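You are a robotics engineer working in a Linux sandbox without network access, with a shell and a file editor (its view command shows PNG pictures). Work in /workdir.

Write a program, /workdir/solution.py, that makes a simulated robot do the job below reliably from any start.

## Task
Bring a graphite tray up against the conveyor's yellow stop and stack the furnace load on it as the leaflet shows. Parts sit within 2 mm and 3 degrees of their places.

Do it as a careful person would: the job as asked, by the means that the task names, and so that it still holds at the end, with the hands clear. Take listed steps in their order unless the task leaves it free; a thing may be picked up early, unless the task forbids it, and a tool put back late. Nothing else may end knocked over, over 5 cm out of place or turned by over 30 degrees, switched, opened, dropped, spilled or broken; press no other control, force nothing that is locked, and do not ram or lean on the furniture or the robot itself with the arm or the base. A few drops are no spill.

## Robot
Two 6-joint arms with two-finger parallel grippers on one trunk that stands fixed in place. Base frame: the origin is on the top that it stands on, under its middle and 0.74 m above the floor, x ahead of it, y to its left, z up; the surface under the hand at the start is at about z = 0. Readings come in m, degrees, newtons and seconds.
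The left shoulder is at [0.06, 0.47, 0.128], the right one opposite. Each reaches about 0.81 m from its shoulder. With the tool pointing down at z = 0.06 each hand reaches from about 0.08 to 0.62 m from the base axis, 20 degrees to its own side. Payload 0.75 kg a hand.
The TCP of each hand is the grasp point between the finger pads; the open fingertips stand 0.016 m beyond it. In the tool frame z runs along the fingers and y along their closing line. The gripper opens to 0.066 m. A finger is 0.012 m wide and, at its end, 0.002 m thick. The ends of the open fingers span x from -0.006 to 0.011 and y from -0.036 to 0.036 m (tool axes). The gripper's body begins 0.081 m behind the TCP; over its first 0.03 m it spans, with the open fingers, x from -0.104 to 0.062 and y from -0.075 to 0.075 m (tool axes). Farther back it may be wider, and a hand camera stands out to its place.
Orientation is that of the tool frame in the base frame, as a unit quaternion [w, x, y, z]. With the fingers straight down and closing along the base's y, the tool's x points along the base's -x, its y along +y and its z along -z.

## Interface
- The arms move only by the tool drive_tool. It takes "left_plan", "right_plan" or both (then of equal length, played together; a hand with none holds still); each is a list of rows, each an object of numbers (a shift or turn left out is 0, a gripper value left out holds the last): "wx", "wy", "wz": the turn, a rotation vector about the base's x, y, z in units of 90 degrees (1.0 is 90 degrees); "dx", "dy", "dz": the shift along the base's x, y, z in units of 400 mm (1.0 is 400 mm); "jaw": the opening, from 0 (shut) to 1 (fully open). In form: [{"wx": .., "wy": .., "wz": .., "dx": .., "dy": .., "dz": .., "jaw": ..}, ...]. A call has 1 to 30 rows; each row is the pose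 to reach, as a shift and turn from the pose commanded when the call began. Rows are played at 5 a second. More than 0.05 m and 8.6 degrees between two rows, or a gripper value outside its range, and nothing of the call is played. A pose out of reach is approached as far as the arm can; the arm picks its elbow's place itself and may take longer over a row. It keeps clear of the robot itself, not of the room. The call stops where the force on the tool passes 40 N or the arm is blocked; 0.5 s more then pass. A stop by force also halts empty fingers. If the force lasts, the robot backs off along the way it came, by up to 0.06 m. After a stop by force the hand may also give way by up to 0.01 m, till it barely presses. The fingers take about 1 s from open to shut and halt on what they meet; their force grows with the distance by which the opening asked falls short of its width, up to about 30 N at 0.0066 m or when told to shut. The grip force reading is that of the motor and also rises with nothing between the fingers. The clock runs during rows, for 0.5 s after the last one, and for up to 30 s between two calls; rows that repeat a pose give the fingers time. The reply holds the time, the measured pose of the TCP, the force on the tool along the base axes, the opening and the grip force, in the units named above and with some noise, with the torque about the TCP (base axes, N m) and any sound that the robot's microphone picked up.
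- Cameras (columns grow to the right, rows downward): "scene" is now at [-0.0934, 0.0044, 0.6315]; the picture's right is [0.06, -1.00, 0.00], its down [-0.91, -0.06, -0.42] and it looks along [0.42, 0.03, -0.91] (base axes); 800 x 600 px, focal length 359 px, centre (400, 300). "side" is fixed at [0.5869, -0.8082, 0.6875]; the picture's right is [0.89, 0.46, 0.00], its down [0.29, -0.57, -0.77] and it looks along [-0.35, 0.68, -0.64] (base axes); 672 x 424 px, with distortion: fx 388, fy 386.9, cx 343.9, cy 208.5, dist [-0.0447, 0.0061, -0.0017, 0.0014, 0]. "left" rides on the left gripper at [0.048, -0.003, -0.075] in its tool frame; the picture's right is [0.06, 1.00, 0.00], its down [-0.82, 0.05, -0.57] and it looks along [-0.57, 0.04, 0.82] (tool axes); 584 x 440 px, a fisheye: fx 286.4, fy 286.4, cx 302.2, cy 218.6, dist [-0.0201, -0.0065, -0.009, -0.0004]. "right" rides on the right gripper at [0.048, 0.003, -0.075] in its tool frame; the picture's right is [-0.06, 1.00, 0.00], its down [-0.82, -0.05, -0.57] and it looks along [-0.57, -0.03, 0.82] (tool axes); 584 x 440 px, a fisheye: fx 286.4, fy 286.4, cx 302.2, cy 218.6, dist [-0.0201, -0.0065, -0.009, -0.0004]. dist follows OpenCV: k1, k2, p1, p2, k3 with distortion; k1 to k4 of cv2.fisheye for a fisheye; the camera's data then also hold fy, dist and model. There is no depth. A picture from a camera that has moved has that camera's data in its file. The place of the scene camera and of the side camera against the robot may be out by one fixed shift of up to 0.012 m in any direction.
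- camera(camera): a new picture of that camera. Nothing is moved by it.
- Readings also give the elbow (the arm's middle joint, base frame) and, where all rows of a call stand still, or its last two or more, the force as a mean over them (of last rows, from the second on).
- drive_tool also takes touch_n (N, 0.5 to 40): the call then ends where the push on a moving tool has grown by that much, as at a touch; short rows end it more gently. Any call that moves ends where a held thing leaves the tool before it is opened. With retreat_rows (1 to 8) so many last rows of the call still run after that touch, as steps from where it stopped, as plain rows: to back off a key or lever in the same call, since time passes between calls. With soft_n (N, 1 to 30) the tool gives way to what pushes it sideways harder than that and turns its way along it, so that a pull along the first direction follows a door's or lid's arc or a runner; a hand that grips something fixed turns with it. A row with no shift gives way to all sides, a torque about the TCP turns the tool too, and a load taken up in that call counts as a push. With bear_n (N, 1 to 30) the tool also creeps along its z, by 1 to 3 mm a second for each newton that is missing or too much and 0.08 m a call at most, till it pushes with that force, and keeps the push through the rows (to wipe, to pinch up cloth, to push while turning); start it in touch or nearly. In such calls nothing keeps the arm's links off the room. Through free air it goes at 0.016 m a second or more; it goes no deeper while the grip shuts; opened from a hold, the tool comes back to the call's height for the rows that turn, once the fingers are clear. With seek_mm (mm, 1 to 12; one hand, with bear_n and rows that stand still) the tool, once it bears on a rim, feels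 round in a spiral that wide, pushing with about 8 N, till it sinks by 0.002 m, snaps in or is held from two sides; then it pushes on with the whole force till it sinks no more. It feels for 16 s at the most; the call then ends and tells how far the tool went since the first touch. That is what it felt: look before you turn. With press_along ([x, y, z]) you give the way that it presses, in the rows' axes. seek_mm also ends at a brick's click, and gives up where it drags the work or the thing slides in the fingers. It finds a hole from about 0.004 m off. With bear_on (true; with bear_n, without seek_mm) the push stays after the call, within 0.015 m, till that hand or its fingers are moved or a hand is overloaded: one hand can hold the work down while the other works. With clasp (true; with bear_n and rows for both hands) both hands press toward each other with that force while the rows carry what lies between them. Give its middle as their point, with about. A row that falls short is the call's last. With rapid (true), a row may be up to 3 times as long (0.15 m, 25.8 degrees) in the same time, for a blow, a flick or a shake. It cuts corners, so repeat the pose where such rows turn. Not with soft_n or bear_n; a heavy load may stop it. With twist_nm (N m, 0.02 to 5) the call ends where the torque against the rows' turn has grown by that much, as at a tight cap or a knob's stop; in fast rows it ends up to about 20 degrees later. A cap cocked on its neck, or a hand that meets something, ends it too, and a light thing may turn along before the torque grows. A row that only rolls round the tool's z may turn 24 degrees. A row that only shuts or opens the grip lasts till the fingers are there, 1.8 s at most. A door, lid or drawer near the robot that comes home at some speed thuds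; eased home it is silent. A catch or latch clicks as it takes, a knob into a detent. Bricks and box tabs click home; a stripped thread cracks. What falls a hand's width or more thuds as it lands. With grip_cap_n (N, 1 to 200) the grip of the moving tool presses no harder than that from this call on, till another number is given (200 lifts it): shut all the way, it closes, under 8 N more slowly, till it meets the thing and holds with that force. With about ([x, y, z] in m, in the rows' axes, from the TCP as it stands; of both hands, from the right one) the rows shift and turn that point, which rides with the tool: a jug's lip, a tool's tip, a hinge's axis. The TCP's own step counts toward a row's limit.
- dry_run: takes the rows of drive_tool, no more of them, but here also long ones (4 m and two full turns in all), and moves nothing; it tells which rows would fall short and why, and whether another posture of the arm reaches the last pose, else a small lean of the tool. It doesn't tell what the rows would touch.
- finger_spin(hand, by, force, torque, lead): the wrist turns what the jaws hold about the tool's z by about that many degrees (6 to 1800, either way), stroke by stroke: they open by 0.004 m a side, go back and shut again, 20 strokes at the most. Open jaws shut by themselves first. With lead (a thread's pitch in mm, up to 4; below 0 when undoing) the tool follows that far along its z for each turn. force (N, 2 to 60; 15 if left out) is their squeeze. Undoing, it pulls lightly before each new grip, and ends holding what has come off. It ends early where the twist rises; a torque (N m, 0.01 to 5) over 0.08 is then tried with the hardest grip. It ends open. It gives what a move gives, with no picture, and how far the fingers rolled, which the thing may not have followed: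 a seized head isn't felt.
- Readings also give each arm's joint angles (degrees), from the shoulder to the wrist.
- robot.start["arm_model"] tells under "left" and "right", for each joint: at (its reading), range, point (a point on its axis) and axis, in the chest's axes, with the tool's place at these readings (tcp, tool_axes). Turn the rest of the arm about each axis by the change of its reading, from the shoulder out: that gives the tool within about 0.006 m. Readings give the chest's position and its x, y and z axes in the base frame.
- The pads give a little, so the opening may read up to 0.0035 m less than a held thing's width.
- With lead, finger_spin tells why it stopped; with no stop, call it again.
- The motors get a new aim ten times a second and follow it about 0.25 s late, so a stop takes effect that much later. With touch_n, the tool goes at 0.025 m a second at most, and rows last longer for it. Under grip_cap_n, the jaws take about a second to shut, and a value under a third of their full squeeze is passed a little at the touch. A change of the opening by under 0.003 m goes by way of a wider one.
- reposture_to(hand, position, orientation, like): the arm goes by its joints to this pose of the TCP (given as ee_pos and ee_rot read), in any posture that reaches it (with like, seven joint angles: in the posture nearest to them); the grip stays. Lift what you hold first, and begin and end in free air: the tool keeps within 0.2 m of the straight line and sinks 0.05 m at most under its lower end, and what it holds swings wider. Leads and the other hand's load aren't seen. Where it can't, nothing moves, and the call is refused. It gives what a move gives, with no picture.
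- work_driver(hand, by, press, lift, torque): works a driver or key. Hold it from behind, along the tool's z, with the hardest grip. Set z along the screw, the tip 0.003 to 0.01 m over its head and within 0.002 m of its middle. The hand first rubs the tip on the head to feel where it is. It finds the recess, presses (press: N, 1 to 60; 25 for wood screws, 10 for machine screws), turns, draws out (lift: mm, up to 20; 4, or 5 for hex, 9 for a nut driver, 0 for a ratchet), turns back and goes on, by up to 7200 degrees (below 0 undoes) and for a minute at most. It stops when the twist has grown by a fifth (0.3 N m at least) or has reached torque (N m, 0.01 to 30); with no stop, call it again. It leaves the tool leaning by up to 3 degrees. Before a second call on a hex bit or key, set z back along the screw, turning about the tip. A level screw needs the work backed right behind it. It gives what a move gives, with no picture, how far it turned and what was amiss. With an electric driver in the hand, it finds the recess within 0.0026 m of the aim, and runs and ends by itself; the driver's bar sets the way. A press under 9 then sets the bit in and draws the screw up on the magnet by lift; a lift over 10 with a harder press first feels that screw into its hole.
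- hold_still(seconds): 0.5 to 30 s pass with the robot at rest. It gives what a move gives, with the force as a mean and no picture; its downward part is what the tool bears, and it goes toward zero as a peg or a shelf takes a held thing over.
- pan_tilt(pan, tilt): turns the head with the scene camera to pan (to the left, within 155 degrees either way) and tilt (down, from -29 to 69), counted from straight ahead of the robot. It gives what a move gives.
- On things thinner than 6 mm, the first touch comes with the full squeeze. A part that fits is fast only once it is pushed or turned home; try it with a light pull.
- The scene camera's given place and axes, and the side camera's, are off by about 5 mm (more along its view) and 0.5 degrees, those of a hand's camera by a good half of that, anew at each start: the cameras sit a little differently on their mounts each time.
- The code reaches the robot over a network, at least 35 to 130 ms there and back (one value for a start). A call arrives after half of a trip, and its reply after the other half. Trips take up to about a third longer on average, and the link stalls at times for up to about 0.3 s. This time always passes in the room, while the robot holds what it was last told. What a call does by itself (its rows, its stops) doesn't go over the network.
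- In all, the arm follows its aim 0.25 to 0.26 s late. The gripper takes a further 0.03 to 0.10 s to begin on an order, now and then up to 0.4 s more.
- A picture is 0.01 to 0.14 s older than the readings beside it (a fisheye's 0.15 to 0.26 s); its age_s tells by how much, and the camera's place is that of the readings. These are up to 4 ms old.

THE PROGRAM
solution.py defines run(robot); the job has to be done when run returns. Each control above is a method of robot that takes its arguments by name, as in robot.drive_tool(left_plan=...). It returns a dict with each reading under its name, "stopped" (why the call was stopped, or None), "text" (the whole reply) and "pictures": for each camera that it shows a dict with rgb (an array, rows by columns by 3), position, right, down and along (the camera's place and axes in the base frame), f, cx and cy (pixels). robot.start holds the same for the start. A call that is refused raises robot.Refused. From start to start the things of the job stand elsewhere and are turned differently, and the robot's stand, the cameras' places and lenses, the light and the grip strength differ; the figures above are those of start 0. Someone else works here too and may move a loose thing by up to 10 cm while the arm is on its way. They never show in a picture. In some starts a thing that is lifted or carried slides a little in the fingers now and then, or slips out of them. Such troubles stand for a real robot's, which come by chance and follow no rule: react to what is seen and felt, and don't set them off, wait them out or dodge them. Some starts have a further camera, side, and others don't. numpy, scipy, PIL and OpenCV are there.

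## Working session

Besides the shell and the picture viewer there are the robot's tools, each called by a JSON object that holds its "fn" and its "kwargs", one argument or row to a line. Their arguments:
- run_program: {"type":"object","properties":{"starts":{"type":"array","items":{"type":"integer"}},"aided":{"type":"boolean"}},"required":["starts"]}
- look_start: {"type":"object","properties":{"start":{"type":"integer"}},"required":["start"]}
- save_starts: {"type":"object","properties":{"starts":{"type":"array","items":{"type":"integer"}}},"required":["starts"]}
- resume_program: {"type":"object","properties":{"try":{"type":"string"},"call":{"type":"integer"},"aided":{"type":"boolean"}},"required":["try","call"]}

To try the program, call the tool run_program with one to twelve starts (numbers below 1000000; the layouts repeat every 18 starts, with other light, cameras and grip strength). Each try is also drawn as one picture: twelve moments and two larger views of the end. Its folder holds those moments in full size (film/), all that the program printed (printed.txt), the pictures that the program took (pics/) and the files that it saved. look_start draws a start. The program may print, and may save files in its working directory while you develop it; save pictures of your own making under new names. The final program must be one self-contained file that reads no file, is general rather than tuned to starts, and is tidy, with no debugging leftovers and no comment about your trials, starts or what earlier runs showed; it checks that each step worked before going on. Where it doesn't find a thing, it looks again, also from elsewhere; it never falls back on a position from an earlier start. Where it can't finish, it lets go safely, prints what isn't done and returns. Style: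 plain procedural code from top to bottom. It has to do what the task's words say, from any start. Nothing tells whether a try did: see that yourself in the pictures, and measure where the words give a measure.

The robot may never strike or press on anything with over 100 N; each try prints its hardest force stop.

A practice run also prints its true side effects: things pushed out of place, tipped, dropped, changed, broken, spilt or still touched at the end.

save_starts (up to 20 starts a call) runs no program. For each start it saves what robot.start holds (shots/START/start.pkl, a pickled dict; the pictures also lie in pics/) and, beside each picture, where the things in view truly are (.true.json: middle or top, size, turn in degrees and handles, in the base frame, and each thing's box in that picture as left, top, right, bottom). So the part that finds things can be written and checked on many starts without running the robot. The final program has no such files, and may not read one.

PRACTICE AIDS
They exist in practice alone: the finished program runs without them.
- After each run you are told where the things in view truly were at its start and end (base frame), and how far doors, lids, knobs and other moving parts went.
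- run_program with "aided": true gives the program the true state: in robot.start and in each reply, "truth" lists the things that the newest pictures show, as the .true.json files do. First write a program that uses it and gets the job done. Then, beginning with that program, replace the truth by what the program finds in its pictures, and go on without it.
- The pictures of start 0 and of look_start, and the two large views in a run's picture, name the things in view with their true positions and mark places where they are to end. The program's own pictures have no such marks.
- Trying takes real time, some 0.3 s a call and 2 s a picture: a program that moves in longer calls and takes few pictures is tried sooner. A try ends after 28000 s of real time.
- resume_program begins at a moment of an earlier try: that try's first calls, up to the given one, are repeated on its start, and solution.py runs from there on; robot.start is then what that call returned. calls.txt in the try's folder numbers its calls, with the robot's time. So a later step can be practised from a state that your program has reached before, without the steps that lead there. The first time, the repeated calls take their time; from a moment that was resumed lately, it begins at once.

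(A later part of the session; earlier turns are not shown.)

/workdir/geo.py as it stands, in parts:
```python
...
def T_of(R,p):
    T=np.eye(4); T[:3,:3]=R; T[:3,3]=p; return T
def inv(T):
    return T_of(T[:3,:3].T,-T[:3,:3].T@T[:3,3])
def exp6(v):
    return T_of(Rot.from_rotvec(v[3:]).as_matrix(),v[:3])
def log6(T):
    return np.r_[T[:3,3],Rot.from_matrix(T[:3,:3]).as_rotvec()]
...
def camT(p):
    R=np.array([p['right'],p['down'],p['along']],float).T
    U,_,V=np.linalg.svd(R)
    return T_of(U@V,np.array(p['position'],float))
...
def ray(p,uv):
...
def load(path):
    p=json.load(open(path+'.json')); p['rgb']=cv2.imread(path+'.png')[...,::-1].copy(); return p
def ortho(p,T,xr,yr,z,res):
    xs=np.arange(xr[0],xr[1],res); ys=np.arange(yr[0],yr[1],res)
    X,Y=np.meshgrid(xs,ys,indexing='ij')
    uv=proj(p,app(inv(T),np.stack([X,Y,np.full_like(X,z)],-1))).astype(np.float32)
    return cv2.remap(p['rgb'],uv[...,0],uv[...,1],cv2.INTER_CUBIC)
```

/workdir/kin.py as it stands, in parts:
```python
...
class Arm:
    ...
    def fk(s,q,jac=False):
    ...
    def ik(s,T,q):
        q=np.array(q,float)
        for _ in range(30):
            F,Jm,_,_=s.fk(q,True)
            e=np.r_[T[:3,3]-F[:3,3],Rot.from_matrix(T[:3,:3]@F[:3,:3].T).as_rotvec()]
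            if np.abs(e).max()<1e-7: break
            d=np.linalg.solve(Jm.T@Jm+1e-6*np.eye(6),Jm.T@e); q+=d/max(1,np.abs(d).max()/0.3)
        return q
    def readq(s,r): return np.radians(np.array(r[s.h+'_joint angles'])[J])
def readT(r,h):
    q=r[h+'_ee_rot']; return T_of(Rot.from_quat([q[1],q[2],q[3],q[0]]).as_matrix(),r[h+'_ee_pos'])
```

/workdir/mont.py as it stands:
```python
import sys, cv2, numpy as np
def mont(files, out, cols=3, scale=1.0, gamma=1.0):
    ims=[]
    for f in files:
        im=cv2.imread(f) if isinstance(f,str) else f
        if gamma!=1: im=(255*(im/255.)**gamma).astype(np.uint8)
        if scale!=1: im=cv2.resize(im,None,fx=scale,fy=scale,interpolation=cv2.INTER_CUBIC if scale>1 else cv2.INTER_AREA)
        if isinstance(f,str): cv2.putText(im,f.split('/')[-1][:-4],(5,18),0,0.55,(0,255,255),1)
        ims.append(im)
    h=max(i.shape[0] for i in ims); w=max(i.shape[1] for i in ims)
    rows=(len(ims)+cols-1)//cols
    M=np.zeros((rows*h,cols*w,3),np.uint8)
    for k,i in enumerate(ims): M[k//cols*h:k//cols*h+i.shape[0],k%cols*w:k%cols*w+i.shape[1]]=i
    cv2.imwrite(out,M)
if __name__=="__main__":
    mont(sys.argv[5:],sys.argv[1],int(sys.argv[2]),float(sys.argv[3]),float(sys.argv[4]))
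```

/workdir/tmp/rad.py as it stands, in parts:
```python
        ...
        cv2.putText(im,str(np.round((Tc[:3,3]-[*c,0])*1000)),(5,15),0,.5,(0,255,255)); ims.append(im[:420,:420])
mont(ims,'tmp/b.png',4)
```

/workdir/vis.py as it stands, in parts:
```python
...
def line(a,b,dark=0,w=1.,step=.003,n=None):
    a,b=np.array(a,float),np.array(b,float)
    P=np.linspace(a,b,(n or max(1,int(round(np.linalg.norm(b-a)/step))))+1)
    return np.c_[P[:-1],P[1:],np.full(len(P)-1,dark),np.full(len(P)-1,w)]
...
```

View /workdir/tmp/a.png

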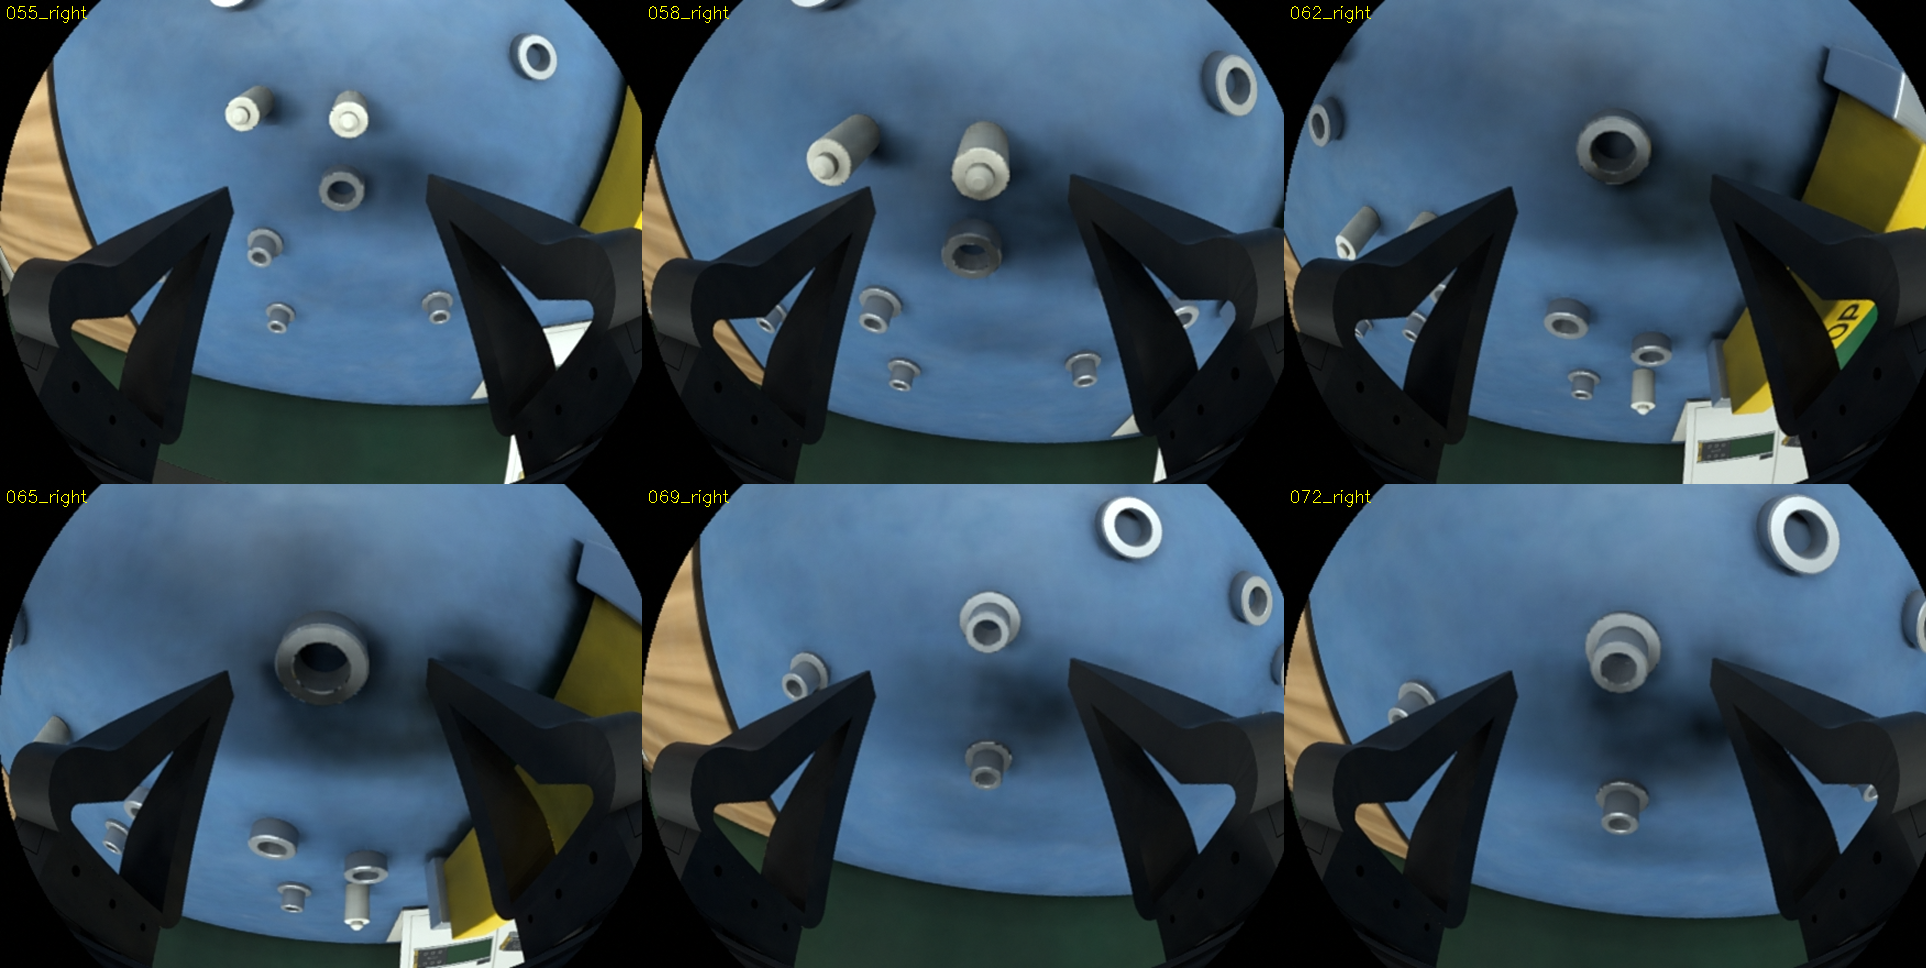

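```bash
cd /workdir; cat > tmp/lay.py <<'EOF'
import sys; sys.path.insert(0,'.')
from geo import *
from mont import mont
ims=[]
for s in range(18):
    p=load(f'shots/{s}/pics/000_scene')
    im=ortho(p,camT(p),(-0.1,0.72),(-0.62,0.75),0.0,0.0025)[::-1,::-1,::-1].copy()
    f=lambda x,y:(int((0.75-y)/0.0025),int((0.72-x)/0.0025))
    for x in (0.45,): cv2.line(im,f(x,.75),f(x,.4),(0,0,255),1)
    cv2.putText(im,str(s),(5,20),0,.7,(0,255,255),2)
    ims.append(im)
    seen={}
    import glob
    for fn in glob.glob(f'shots/{s}/pics/*.true.json'):
        for t in json.load(open(fn))['things']: seen[(t['name'],tuple(t['centre']))]=1
    print(s,[(n.split()[-1],c[:2]) for n,c in seen if 'tray' not in n and (c[1]>-.15 or np.hypot(c[0]-.06,c[1]+.47)>.56 or np.hypot(c[0]-.06,c[1]+.47)<.17)])
mont(ims[:12],'tmp/a.png',3); mont(ims[12:],'tmp/b.png',3)
EOF
python tmp/lay.py
```

```text
0 [('bush', (0.133, -0.36))]
1 [('bush', (0.407, -0.139)), ('bush', (0.553, -0.199)), ('ring', (0.164, -0.341)), ('bush', (0.141, -0.079)), ('bush', (0.42, -0.014)), ('bush', (0.174, -0.401))]
2 [('bush', (0.571, -0.225)), ('bush', (0.548, -0.125)), ('bush', (0.094, -0.145)), ('post', (0.245, -0.129)), ('post', (0.392, -0.138))]
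3 [('ring', (0.048, -0.081)), ('bush', (0.169, 0.15)), ('ring', (0.191, -0.392)), ('bush', (0.61, -0.364)), ('bush', (0.612, -0.294)), ('bush', (0.566, -0.153)), ('post', (0.31, -0.147))]
4 [('ring', (0.106, -0.076)), ('ring', (0.327, -0.088)), ('bush', (0.484, -0.035)), ('bush', (0.479, -0.098)), ('post', (0.164, 0.018))]
5 [('ring', (0.133, -0.347)), ('bush', (0.433, 0.05)), ('bush', (0.1, -0.049))]
6 [('ring', (0.164, -0.14)), ('bush', (0.113, -0.024)), ('ring', (0.161, -0.063)), ('bush', (0.045, -0.112)), ('ring', (0.329, -0.087)), ('bush', (0.388, -0.128)), ('bush', (0.495, -0.123))]
7 [('ring', (0.047, -0.323)), ('ring', (0.157, -0.371)), ('post', (0.532, -0.101)), ('post', (0.369, -0.146))]
8 [('ring', (0.075, -0.13)), ('bush', (0.596, -0.219)), ('bush', (0.213, -0.431)), ('post', (0.573, -0.165))]
9 [('bush', (0.172, 0.052)), ('bush', (0.125, -0.089)), ('bush', (0.507, -0.119)), ('bush', (0.022, -0.329)), ('post', (0.172, -0.371))]
10 [('ring', (0.13, -0.06)), ('ring', (0.021, -0.111)), ('ring', (0.225, -0.093)), ('bush', (0.325, -0.113))]
11 [('ring', (0.064, -0.066)), ('bush', (0.116, 0.093)), ('ring', (0.068, -0.329)), ('ring', (0.139, -0.067)), ('bush', (0.426, -0.037)), ('ring', (0.187, -0.379))]
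12 [('bush', (0.158, -0.038)), ('bush', (0.554, -0.16)), ('bush', (0.136, -0.319)), ('post', (0.489, -0.094))]
13 [('ring', (0.098, 0.011)), ('bush', (0.422, 0.1)), ('bush', (0.213, -0.482))]
14 [('ring', (0.083, -0.087)), ('ring', (0.151, -0.131)), ('bush', (0.172, -0.021)), ('post', (0.305, -0.134)), ('post', (0.445, -0.123))]
15 [('ring', (0.396, -0.142)), ('post', (0.11, 0.022))]
16 [('bush', (0.11, -0.122)), ('ring', (0.208, -0.405)), ('bush', (0.436, -0.077))]
17 [('ring', (0.061, -0.089)), ('bush', (0.559, -0.122)), ('bush', (0.089, -0.347))]
```

View /workdir/tmp/a.png

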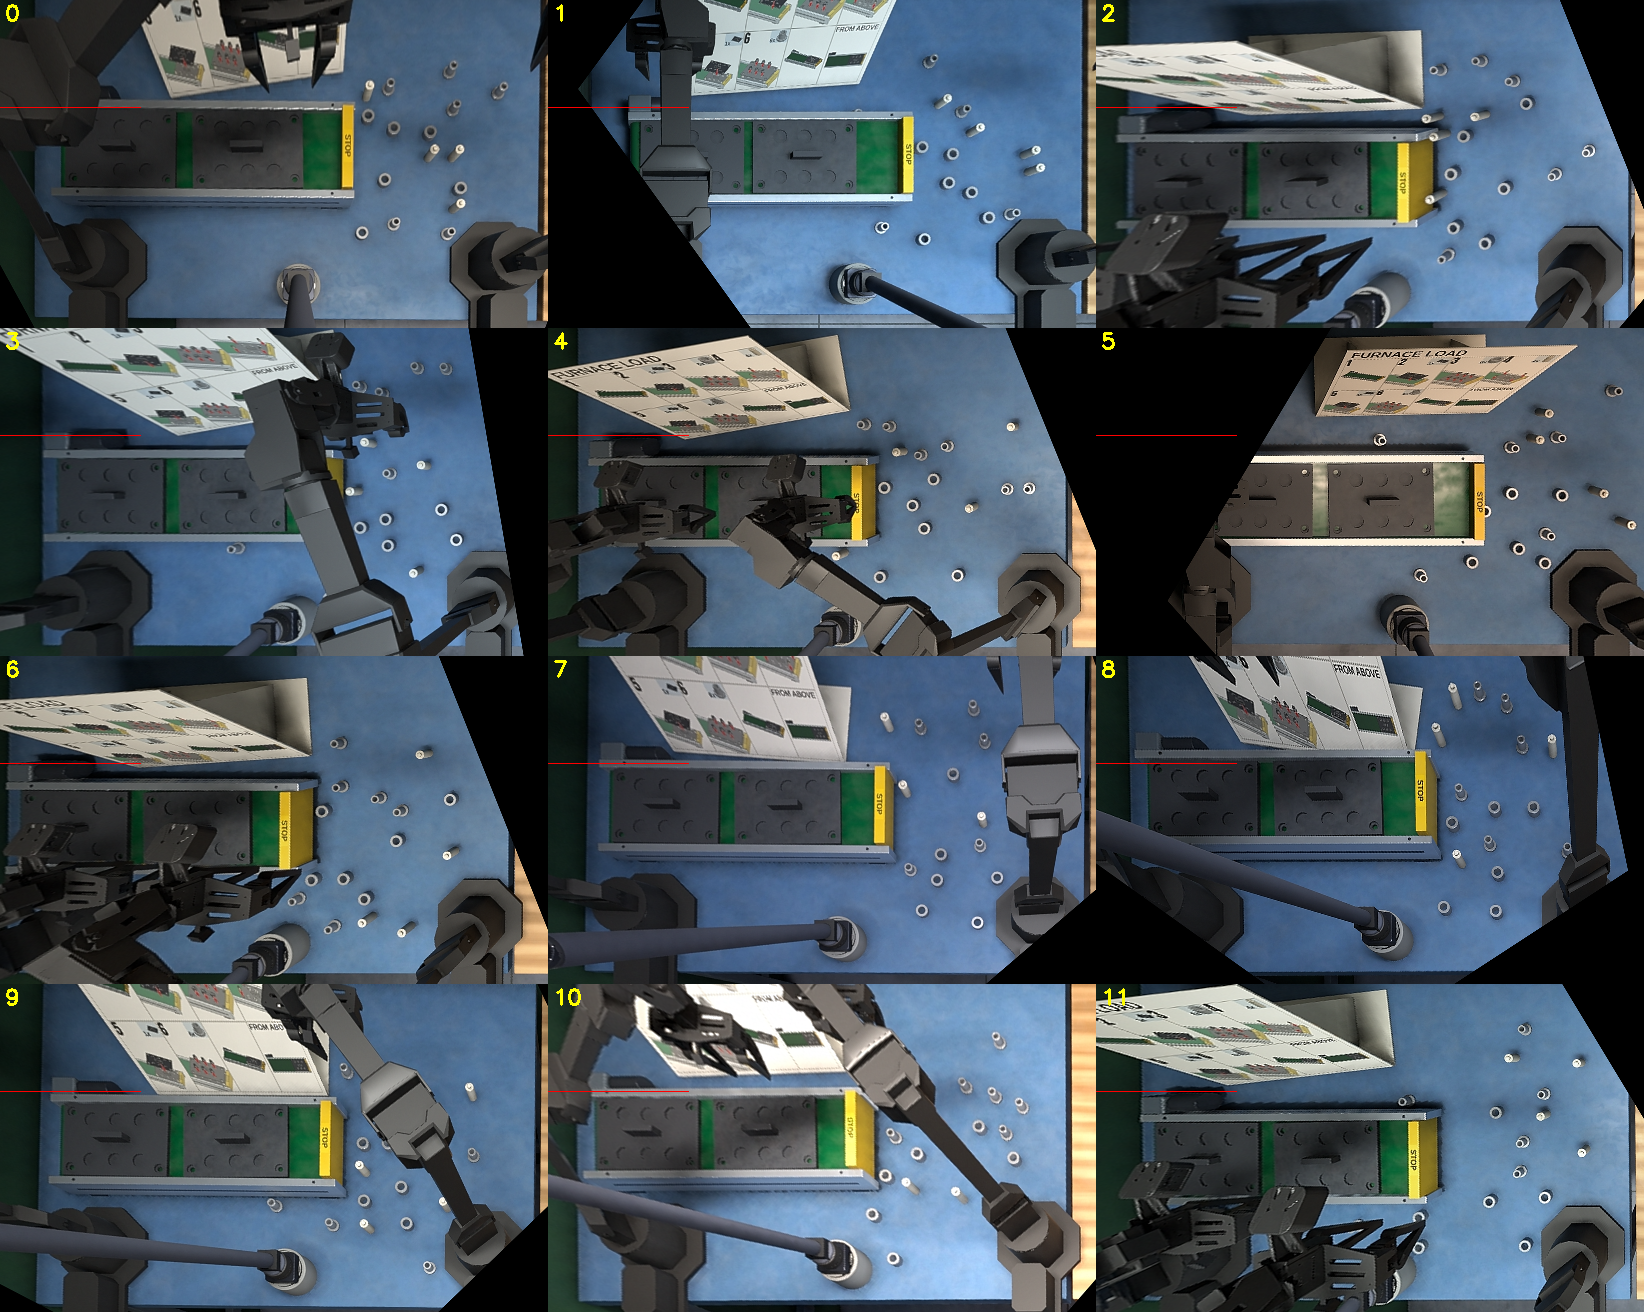

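```bash
cd /workdir; python mont.py tmp/a.png 3 1.1 1 runs/003_start0/pics/{002_right,005_left,041_left,044_left,047_left,051_left}.png
```

```text
(no output)
```

View /workdir/tmp/a.png

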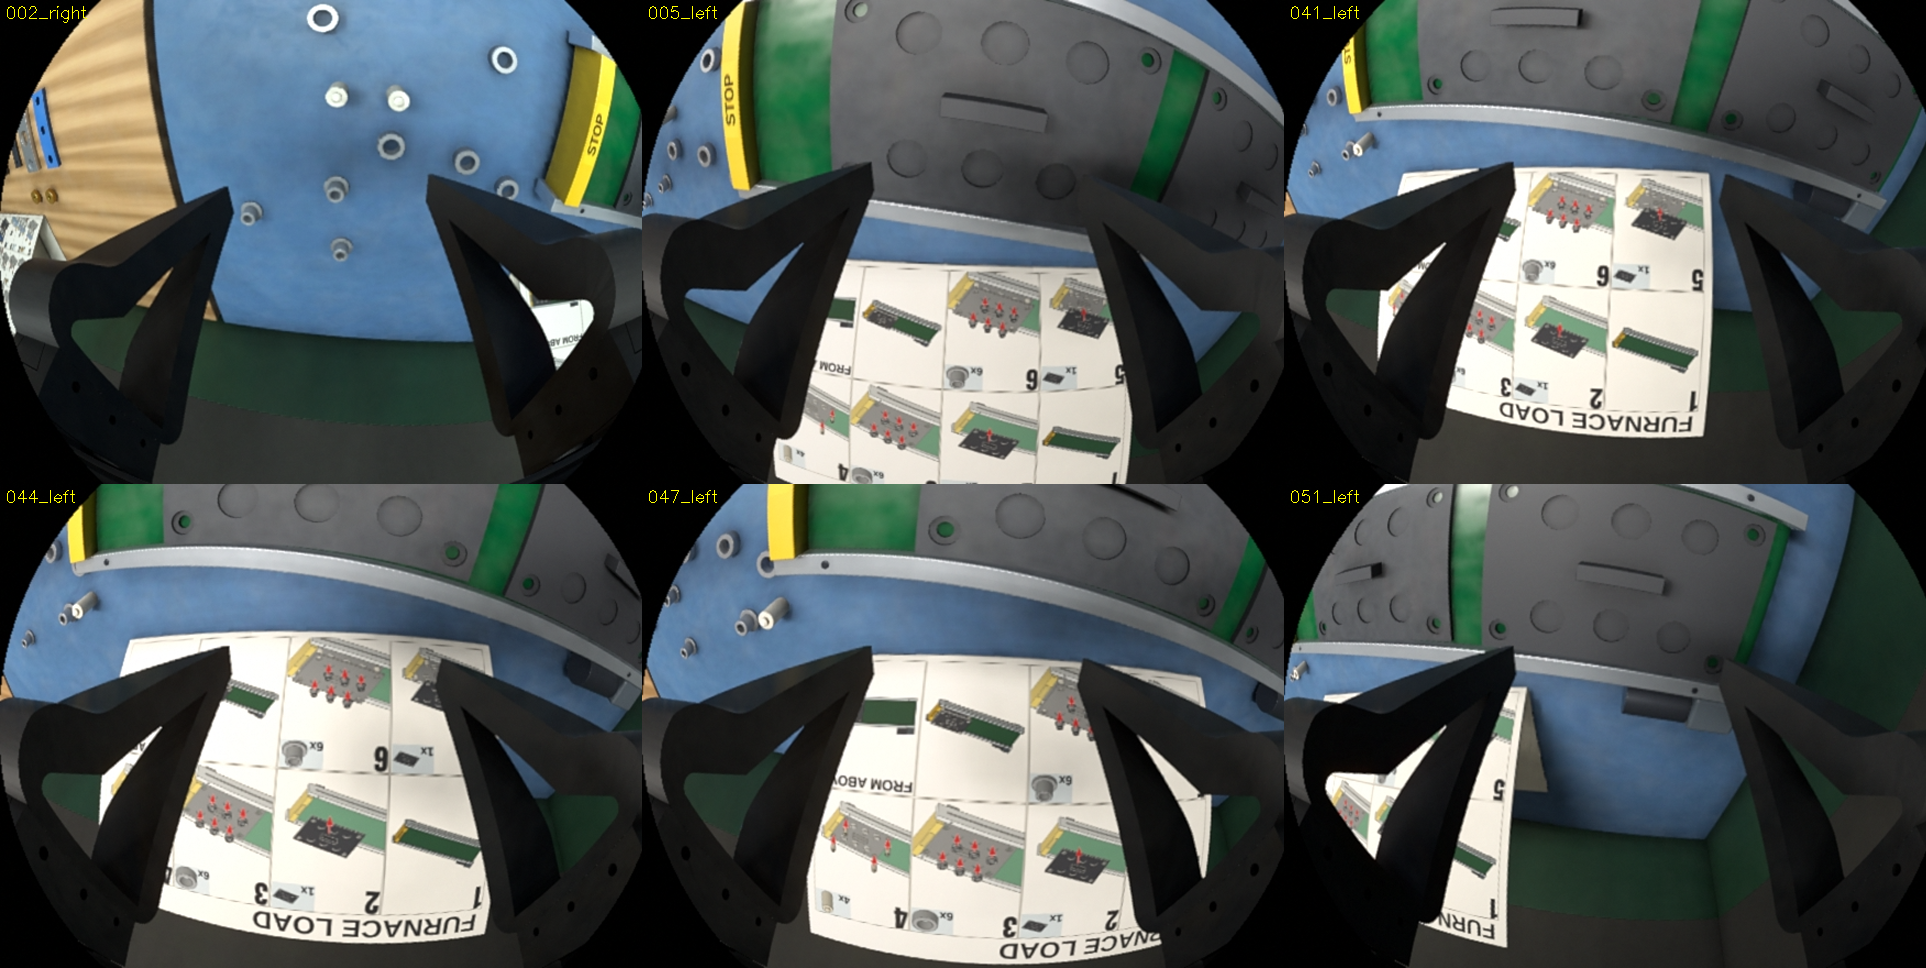

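```bash
cd /workdir; cat > tmp/leaf.py <<'EOF'
import sys; sys.path.insert(0,'.')
from kin import *
np.set_printoptions(suppress=True,precision=4,linewidth=200)
out,g=pickle.load(open('tmp/ba2.pkl','rb'))
def calib(s,h):
    L=pickle.load(open(f'runs/004_start{s}/log.pkl','rb')); st=L[0]['r']
    A=Arm(st,h); V=[o for o in out if o['s']==s and o['e']['h']==h and o['sc']>.72]
    Q=[A.ik(readT(o['e']['r'],h),A.readq(o['e']['r'])) for o in V]
    M=inv(readT(V[0]['e']['r'],h))@camT(V[0]['e']['pic'])
    pred=lambda x,q: exp6(x[12:18])@A.fk(q+x[:6])@M@exp6(x[6:12])
    sig=np.r_[[.04]*6,[.003]*3,[.01]*3,[.003]*3,[.005]*3]
    x=least_squares(lambda x:np.r_[np.concatenate([log6(inv(pred(x,q))@o['T'])/np.r_[[.0005]*3,[.003]*3] for q,o in zip(Q,V)]),x/sig],np.zeros(18),x_scale=sig).x
    def cam(pic):
        Tt=camT(pic)@inv(M); az=np.arctan2(Tt[1,3]-A.pt[1,1],Tt[0,3]-A.pt[1,0])*A.ax[0,2]
        return pred(x,A.ik(Tt,[az,.3,1.3,0,1.5,az]))
    return cam,M@exp6(x[6:12])
if __name__=='__main__':
  cam,_=calib(0,'left')
  obs={'041':((1284,0),{'b-':(1404,173),'b+':(1710,174),'t+':(1704,436)}),'044':((0,484),{'b-':(130,640),'t+':(486,934)}),'047':((642,484),{'b+':(1202,678),'t-':(810,932)}),'051':((1284,484),{'b+':(1526,688),'t+':(1507,947),'k+':(1547,791)})}
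  R={}
  for k,(o,d) in obs.items():
    p=load(f'runs/003_start0/pics/{k}_left'); T=cam(p)
    for n,uv in d.items(): R.setdefault(n,[]).append((T[:3,3],T[:3,:3]@ray(p,(np.array(uv)-o+.5)/1.1-.5)))
  for n,l in R.items():
    if len(l)>1:
        A=sum(np.eye(3)-np.outer(d,d) for c,d in l); b=sum((np.eye(3)-np.outer(d,d))@c for c,d in l); print(n,np.linalg.solve(A,b))
    if n[0]!='t': print(n,[c-d*c[2]/d[2] for c,d in l])
EOF
OMP_NUM_THREADS=1 python tmp/leaf.py
```

```text
b- [ 0.5321 -0.1158 -0.0072]
b- [array([ 0.5263, -0.1088,  0.    ]), array([ 0.5268, -0.1095,  0.    ])]
b+ [0.4558 0.3097 0.0081]
b+ [array([0.4606, 0.3129, 0.    ]), array([0.4598, 0.3183, 0.    ]), array([0.4614, 0.3075, 0.    ])]
t+ [0.6036 0.3346 0.2656]
k+ [array([0.6487, 0.3384, 0.    ])]
```

```bash
cd /workdir; grep -h -E "ease|vert" runs/005_start*/printed.txt | cut -c1-200; cat > tmp/lag.py <<'EOF'
import sys; sys.path.insert(0,'.')
from kin import *
np.set_printoptions(suppress=True,precision=2,linewidth=200)
for s in (0,2,7):
    L=pickle.load(open(f'runs/004_start{s}/log.pkl','rb')); st=L[0]['r']
    for h in ('left','right'):
        A=Arm(st,h); prev=A.readq(st); X=[];Y=[];JJ=[]
        for e in L:
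            if e['kind']!='move' or e['h']!=h: continue
            qr=A.ik(readT(e['r'],h),A.readq(e['r'])); qc=A.ik(T_of(e['cmd'][1],e['cmd'][0]),qr)
            if np.abs(qr-prev).max()>.05: X.append(np.where(np.abs(qr-prev)>.03,np.sign(qr-prev),np.nan)); Y.append(np.degrees(qr-qc))
            prev=qr
        X=np.array(X);Y=np.array(Y)
        print(s,h,' | '.join('%5.2f(%.2f) %5.2f(%.2f)'%(Y[X[:,j]>0,j].mean(),Y[X[:,j]>0,j].std(),Y[X[:,j]<0,j].mean(),Y[X[:,j]<0,j].std()) for j in range(6)))
EOF
OMP_NUM_THREADS=1 python tmp/lag.py 2>/dev/null
```

```text
left [0.25, 0.1, 0.11] vert   mean [-0.93  1.76  7.91 -0.25 -1.22  0.18  0.55  0.39 -0.28] sd [0.71 0.87 0.49 0.14 0.09 0.12 0.04 0.06 0.14]
left [0.25, 0.1, 0.11] ease   mean [-2.18  1.17  7.11 -0.25 -1.08  0.14  0.96  0.46 -0.61] sd [0.4  0.28 0.87 0.06 0.12 0.15 0.07 0.15 0.07]
right [0.34, -0.05, 0.11] vert   mean [-0.41 -0.   -1.45 -0.07  0.03  0.23  0.27 -0.22 -0.06] sd [0.76 0.57 3.24 0.09 0.34 0.15 0.06 0.09 0.1 ]
right [0.34, -0.05, 0.11] ease   mean [-1.24  0.14 -2.55 -0.07  0.02  0.46  0.51 -0.39 -0.08] sd [0.28 0.52 2.98 0.03 0.31 0.27 0.12 0.24 0.19]
left [0.35, 0.05, 0.11] vert   mean [-0.4   1.55 -2.36  0.09 -0.01  0.48 -0.4  -0.15 -0.01] sd [1.03 1.03 4.87 0.14 0.46 0.26 0.04 0.17 0.08]
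left [0.35, 0.05, 0.11] ease   mean [-2.01  0.45 -1.19  0.26 -0.29  0.73 -0.27 -0.41  0.32] sd [0.4  0.21 2.58 0.05 0.29 0.19 0.13 0.16 0.14]
right [0.25, -0.08, 0.11] vert   mean [ 0.37 -1.03  3.11  0.04 -0.53  0.18 -0.33  0.    0.23] sd [0.7  0.65 0.7  0.1  0.14 0.17 0.08 0.13 0.17]
right [0.25, -0.08, 0.11] ease   mean [-1.33 -0.06  2.38  0.18 -0.48  0.24 -0.05 -0.13  0.36] sd [0.3  0.33 1.47 0.08 0.18 0.13 0.23 0.15 0.15]
left [0.35, 0.05, 0.11] vert   mean [-0.38  1.1  -1.59  0.08 -0.09  0.47 -0.29 -0.23  0.14] sd [0.76 1.13 3.73 0.14 0.41 0.24 0.04 0.13 0.21]
left [0.35, 0.05, 0.11] ease   mean [-1.74  0.11 -1.42  0.2  -0.15  0.54 -0.13 -0.32  0.41] sd [0.41 0.37 2.66 0.07 0.35 0.18 0.11 0.18 0.21]
right [0.25, -0.08, 0.11] vert   mean [-0.51 -0.68  4.16  0.06 -0.73  0.27 -0.1  -0.09  0.3 ] sd [0.54 0.32 0.55 0.08 0.09 0.06 0.04 0.07 0.11]
right [0.25, -0.08, 0.11] ease   mean [-1.63  0.01  3.43  0.15 -0.63  0.27  0.09 -0.13  0.13] sd [0.23 0.44 1.45 0.04 0.18 0.08 0.08 0.12 0.09]
0 left -0.50(0.52) -0.13(0.58) | -0.47(0.67)  0.21(0.38) | -0.44(0.84) -0.10(1.24) |  0.65(0.46)  0.80(0.34) |  0.63(0.98)  1.16(1.08) | -0.27(0.59) -0.39(0.74)
0 right -0.06(0.27) -0.23(0.31) | -0.22(0.35)  0.96(0.48) |  0.55(0.55)  0.97(0.54) |  0.22(0.55)  0.25(0.39) | -0.18(0.61) -0.22(0.38) | -0.16(0.13) -0.15(0.23)
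2 left -0.49(0.46) -0.14(0.57) | -0.35(0.56)  0.17(0.35) | -0.48(0.72) -0.13(1.07) |  0.59(0.41)  0.94(0.19) |  0.37(0.67)  1.23(1.09) | -0.24(0.59) -0.43(0.72)
2 right -0.18(0.31)  0.01(0.23) |  0.00(0.53)  0.70(0.40) |  0.31(0.41)  0.51(0.68) |  0.38(0.71)  0.51(0.51) |  0.10(0.79)  0.13(0.28) | -0.19(0.15) -0.13(0.46)
7 left -0.02(0.43)  0.37(0.37) | -0.20(0.30)  0.65(0.55) | -0.31(0.47)  0.47(0.36) | -0.11(0.53)  0.19(0.65) |  0.25(0.34)  0.55(0.69) |  0.22(0.47)  0.25(0.60)
7 right -0.04(0.32)  0.02(0.30) | -0.36(0.34)  0.86(0.68) |  0.15(0.39)  0.71(0.49) |  0.02(0.89)  0.08(0.57) | -0.00(0.58)  0.21(0.23) | -0.13(0.30)  0.10(0.27)
```

{"fn": "save_starts", "kwargs": {
  "starts": [18,19,20,21,22,23,24,25,26,27,28,29,30,31,32,33,34,35]
}}

```text
shots/18: start.pkl, pics/000_scene.true.json, pics/000_right.true.json, pics/000_left.true.json, pics/000_side.true.json
shots/19: start.pkl, pics/000_scene.true.json, pics/000_right.true.json, pics/000_left.true.json, pics/000_side.true.json
shots/20: start.pkl, pics/000_scene.true.json, pics/000_right.true.json, pics/000_left.true.json, pics/000_side.true.json
shots/21: start.pkl, pics/000_scene.true.json, pics/000_right.true.json, pics/000_left.true.json, pics/000_side.true.json
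shots/22: start.pkl, pics/000_scene.true.json, pics/000_right.true.json, pics/000_left.true.json, pics/000_side.true.json
shots/23: start.pkl, pics/000_scene.true.json, pics/000_right.true.json, pics/000_left.true.json, pics/000_side.true.json
shots/24: start.pkl, pics/000_scene.true.json, pics/000_right.true.json, pics/000_left.true.json, pics/000_side.true.json
shots/25: start.pkl, pics/000_scene.true.json, pics/000_right.true.json, pics/000_left.true.json, pics/000_side.true.json
shots/26: start.pkl, pics/000_scene.true.json, pics/000_right.true.json, pics/000_left.true.json, pics/000_side.true.json
shots/27: start.pkl, pics/000_scene.true.json, pics/000_right.true.json, pics/000_left.true.json, pics/000_side.true.json
shots/28: start.pkl, pics/000_scene.true.json, pics/000_right.true.json, pics/000_left.true.json, pics/000_side.true.json
shots/29: start.pkl, pics/000_scene.true.json, pics/000_right.true.json, pics/000_left.true.json, pics/000_side.true.json
shots/30: start.pkl, pics/000_scene.true.json, pics/000_right.true.json, pics/000_left.true.json, pics/000_side.true.json
shots/31: start.pkl, pics/000_scene.true.json, pics/000_right.true.json, pics/000_left.true.json, pics/000_side.true.json
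shots/32: start.pkl, pics/000_scene.true.json, pics/000_right.true.json, pics/000_left.true.json, pics/000_side.true.json
shots/33: start.pkl, pics/000_scene.true.json, pics/000_right.true.json, pics/000_left.true.json, pics/000_side.true.json
shots/34: start.pkl, pics/000_scene.true.json, pics/000_right.true.json, pics/000_left.true.json, pics/000_side.true.json
shots/35: start.pkl, pics/000_scene.true.json, pics/000_right.true.json, pics/000_left.true.json, pics/000_side.true.json
```

```bash
cd /workdir; python -c "
import pickle,numpy as np
np.set_printoptions(suppress=True,precision=2,linewidth=220)
for s in range(36):
    d=pickle.load(open(f'shots/{s}/start.pkl','rb'))
    f=lambda h:str(np.array(d[h+'_ee_pos']))+str(np.array(d[h+'_joint angles'])[[0,1,3,4,5,6]].round().astype(int))
    print(s,f('left'),f('right'),d['pictures']['scene']['position'].round(2),round(d['left_grip_width'],3),d['arm_model']['left']['point'][1],d['chest position'])
"
```

```text
0 [0.29 0.02 0.24][ 63  35  36   0 110  63] [ 0.28 -0.36  0.27][ 27 -20 102   0  99  26] [-0.09  0.    0.63] 0.066 [0.06, 0.47, 0.0] [-0.0, 0.0001, 0.1278]
1 [0.4  0.47 0.23][ 0 -4 94  0 91  0] [ 0.41 -0.39  0.24][12  0 88  0 93 12] [-0.05  0.51  1.  ] 0.066 [0.06, 0.47, 0.0] [0.0002, 0.0, 0.128]
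2 [0.29 0.02 0.24][ 63  36  34   0 111  63] [ 0.32 -0.27  0.3 ][ 38  -4  82   0 103  38] [ 0.58 -0.8   0.69] 0.066 [0.06, 0.47, 0.0] [0.0003, 0.0, 0.128]
3 [0.4  0.47 0.23][ 0 -4 94  0 91  0] [ 0.43 -0.35  0.24][18  6 80  0 94 18] [ 0.34 -0.71  0.83] 0.066 [0.06, 0.47, 0.0] [0.0, 0.0001, 0.1281]
4 [0.33 0.13 0.28][ 52  17  58   0 106  51] [ 0.33 -0.13  0.24][52 17 66  0 98 52] [ 0.52 -0.81  1.22] 0.066 [0.06, 0.47, 0.0] [0.0, 0.0002, 0.1278]
5 [0.4  0.47 0.26][ 0 -4 89  0 96  0] [ 0.29 -0.4   0.26][ 18 -22 105   0  97  18] [0.61 0.46 1.05] 0.066 [0.06, 0.47, 0.0] [-0.0, 0.0, 0.1279]
6 [0.29 0.03 0.24][ 63  34  38   0 109  62] [ 0.32 -0.31  0.32][ 32  -7  79   0 108  32] [ 0.59 -0.98  0.95] 0.066 [0.06, 0.47, 0.0] [0.0001, 0.0001, 0.1278]
7 [0.4  0.47 0.27][ 0 -3 87  0 98  0] [ 0.39 -0.44  0.27][ 6 -5 87  0 98  6] [-0.23 -0.46  0.93] 0.066 [0.06, 0.47, 0.0] [0.0001, 0.0001, 0.1281]
8 [0.28 0.05 0.28][ 62  29  38   0 114  61] [ 0.39 -0.29  0.24][29  4 83  0 94 29] [-0.37 -0.46  0.75] 0.066 [0.06, 0.47, 0.0] [-0.0, 0.0001, 0.128]
9 [0.4  0.47 0.27][ 0 -3 86  0 98  0] [ 0.32 -0.27  0.28][ 38  -4  85   0 100  38] [-0.39 -0.72  1.08] 0.066 [0.06, 0.47, 0.0] [0.0, -0.0002, 0.1281]
10 [0.29 0.02 0.24][ 63  38  31   0 112  63] [ 0.34 -0.25  0.24][39  0 88  0 93 39] [-0.65 -1.12  1.27] 0.066 [0.06, 0.47, 0.0] [0.0, 0.0001, 0.1279]
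11 [0.29 0.01 0.24][ 64  46  17   0 119  63] [ 0.29 -0.3   0.32][ 36 -12  85   0 108  36] [ 0.55 -0.74  0.8 ] 0.066 [0.06, 0.47, 0.0] [-0.0001, 0.0, 0.1281]
12 [0.4  0.47 0.2 ][ 0 -4 99  0 85  0] [ 0.3  -0.41  0.35][ 15 -16  83   0 114  15] [-0.17  0.46  1.  ] 0.066 [0.06, 0.47, 0.0] [-0.0001, 0.0003, 0.128]
13 [0.3  0.47 0.32][  0 -20  93   0 107   0] [ 0.35 -0.4   0.32][ 14  -8  81   0 108  14] [ 0.49 -1.3   1.36] 0.066 [0.06, 0.47, 0.0] [0.0, -0.0002, 0.128]
14 [0.4  0.47 0.27][ 0 -3 86  0 98  0] [ 0.38 -0.33  0.27][ 23   0  82   0 100  23] [ 0.54 -1.38  1.2 ] 0.066 [0.06, 0.47, 0.0] [-0.0001, -0.0001, 0.128]
15 [0.29 0.03 0.27][ 63  37  27   0 117  62] [ 0.3  -0.29  0.29][ 37  -9  89   0 101  37] [ 0.62 -0.77  0.73] 0.066 [0.06, 0.47, 0.0] [-0.0001, 0.0001, 0.128]
16 [0.4  0.47 0.3 ][  0  -2  79   0 104   0] [ 0.3  -0.44  0.3 ][  7 -20  96   0 104   6] [ 0.45 -1.07  1.02] 0.066 [0.06, 0.47, 0.0] [0.0001, 0.0001, 0.1279]
17 [0.4  0.47 0.26][ 0 -4 88  0 96  0] [ 0.31 -0.28  0.26][37 -8 92  0 97 37] [ 0.52 -0.62  0.92] 0.066 [0.06, 0.47, 0.0] [0.0001, -0.0001, 0.128]
18 [0.4  0.47 0.23][ 0 -4 94  0 91  0] [ 0.35 -0.37  0.24][19 -9 98  0 92 19] [-0.27  0.39  1.04] 0.066 [0.06, 0.47, 0.0] [-0.0, -0.0001, 0.128]
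19 [0.4  0.47 0.2 ][ 0 -4 99  0 85  0] [ 0.28 -0.34  0.36][ 30 -14  80   0 116  30] [ 0.55 -0.65  0.83] 0.066 [0.06, 0.47, 0.0] [0.0, 0.0001, 0.1279]
20 [0.35 0.06 0.24][ 55  34  37   0 110  55] [ 0.35 -0.34  0.27][24 -6 89  0 98 24] [-0.16  0.52  1.  ] 0.066 [0.06, 0.47, 0.0] [0.0001, 0.0, 0.128]
21 [0.29 0.01 0.24][ 64  42  23   0 116  63] [ 0.34 -0.38  0.31][ 18 -11  86   0 105  18] [ 0.03 -0.91  1.1 ] 0.066 [0.06, 0.47, 0.0] [-0.0001, -0.0001, 0.1281]
22 [0.34 0.1  0.24][ 53  22  58   0 101  53] [ 0.33 -0.13  0.24][52 15 68  0 98 52] [ 0.57 -0.66  0.84] 0.066 [0.06, 0.47, 0.0] [-0.0001, 0.0001, 0.1279]
23 [0.4  0.47 0.2 ][ 0 -4 99  0 85  0] [ 0.32 -0.43  0.34][  9 -14  83   0 111   9] [ 0.31 -1.07  1.11] 0.066 [0.06, 0.47, 0.0] [-0.0001, -0.0001, 0.1279]
24 [0.35 0.05 0.24][ 55  39  30   0 113  55] [ 0.33 -0.31  0.27][30 -7 90  0 98 30] [-0.43 -0.78  1.02] 0.066 [0.06, 0.47, 0.0] [0.0001, 0.0001, 0.1279]
25 [0.4  0.47 0.2 ][ 0 -4 99  0 86  0] [ 0.29 -0.3   0.34][ 36 -10  78   0 112  36] [ 0.41 -0.8   1.26] 0.066 [0.06, 0.47, 0.0] [0.0, -0.0001, 0.1281]
26 [0.35 0.04 0.24][ 56  42  23   0 116  55] [ 0.33 -0.31  0.3 ][ 30  -6  82   0 105  30] [-0.3  -0.47  0.82] 0.066 [0.06, 0.47, 0.0] [0.0, -0.0001, 0.128]
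27 [0.29 0.01 0.24][ 63  40  27   0 114  63] [ 0.31 -0.28  0.31][ 37  -5  80   0 106  37] [-0.36 -0.53  0.72] 0.066 [0.06, 0.47, 0.0] [-0.0001, 0.0, 0.1279]
28 [0.29 0.04 0.26][ 62  32  36   0 113  62] [ 0.36 -0.32  0.26][26 -3 87  0 97 26] [-0.57 -0.97  1.46] 0.066 [0.06, 0.47, 0.0] [0.0001, -0.0001, 0.1281]
29 [0.4  0.47 0.23][ 0 -4 94  0 91  0] [ 0.43 -0.41  0.24][ 9  4 83  0 94  8] [-0.12  0.49  1.03] 0.066 [0.06, 0.47, 0.0] [-0.0001, -0.0, 0.1281]
30 [0.4  0.47 0.2 ][ 0 -4 99  0 85  0] [ 0.27 -0.32  0.36][ 36 -14  78   0 116  36] [ 0.54 -0.71  0.86] 0.066 [0.06, 0.47, 0.0] [-0.0002, 0.0001, 0.1279]
31 [0.29 0.02 0.24][ 63  38  31   0 112  63] [ 0.29 -0.3   0.35][ 36 -10  78   0 113  36] [-0.21  0.49  1.01] 0.066 [0.06, 0.47, 0.0] [0.0001, 0.0, 0.1279]
32 [0.4  0.47 0.23][ 0 -4 94  0 91  0] [ 0.31 -0.28  0.24][37 -7 96  0 92 37] [ 0.36 -1.11  0.92] 0.066 [0.06, 0.47, 0.0] [-0.0001, -0.0001, 0.128]
33 [0.35 0.05 0.24][ 56  41  25   0 115  55] [ 0.39 -0.35  0.26][20  0 84  0 97 20] [-0.22 -0.8   1.14] 0.066 [0.06, 0.47, 0.0] [-0.0, -0.0001, 0.128]
34 [0.4  0.47 0.2 ][ 0 -4 99  0 85  0] [ 0.34 -0.39  0.33][ 16  -9  80   0 109  16] [ 0.5  -1.21  1.46] 0.066 [0.06, 0.47, 0.0] [-0.0001, -0.0, 0.1281]
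35 [0.4  0.47 0.2 ][ 0 -4 99  0 85  0] [ 0.27 -0.32  0.35][ 36 -14  82   0 113  36] [ 0.43 -1.13  0.89] 0.066 [0.06, 0.47, 0.0] [-0.0002, 0.0001, 0.128]
```

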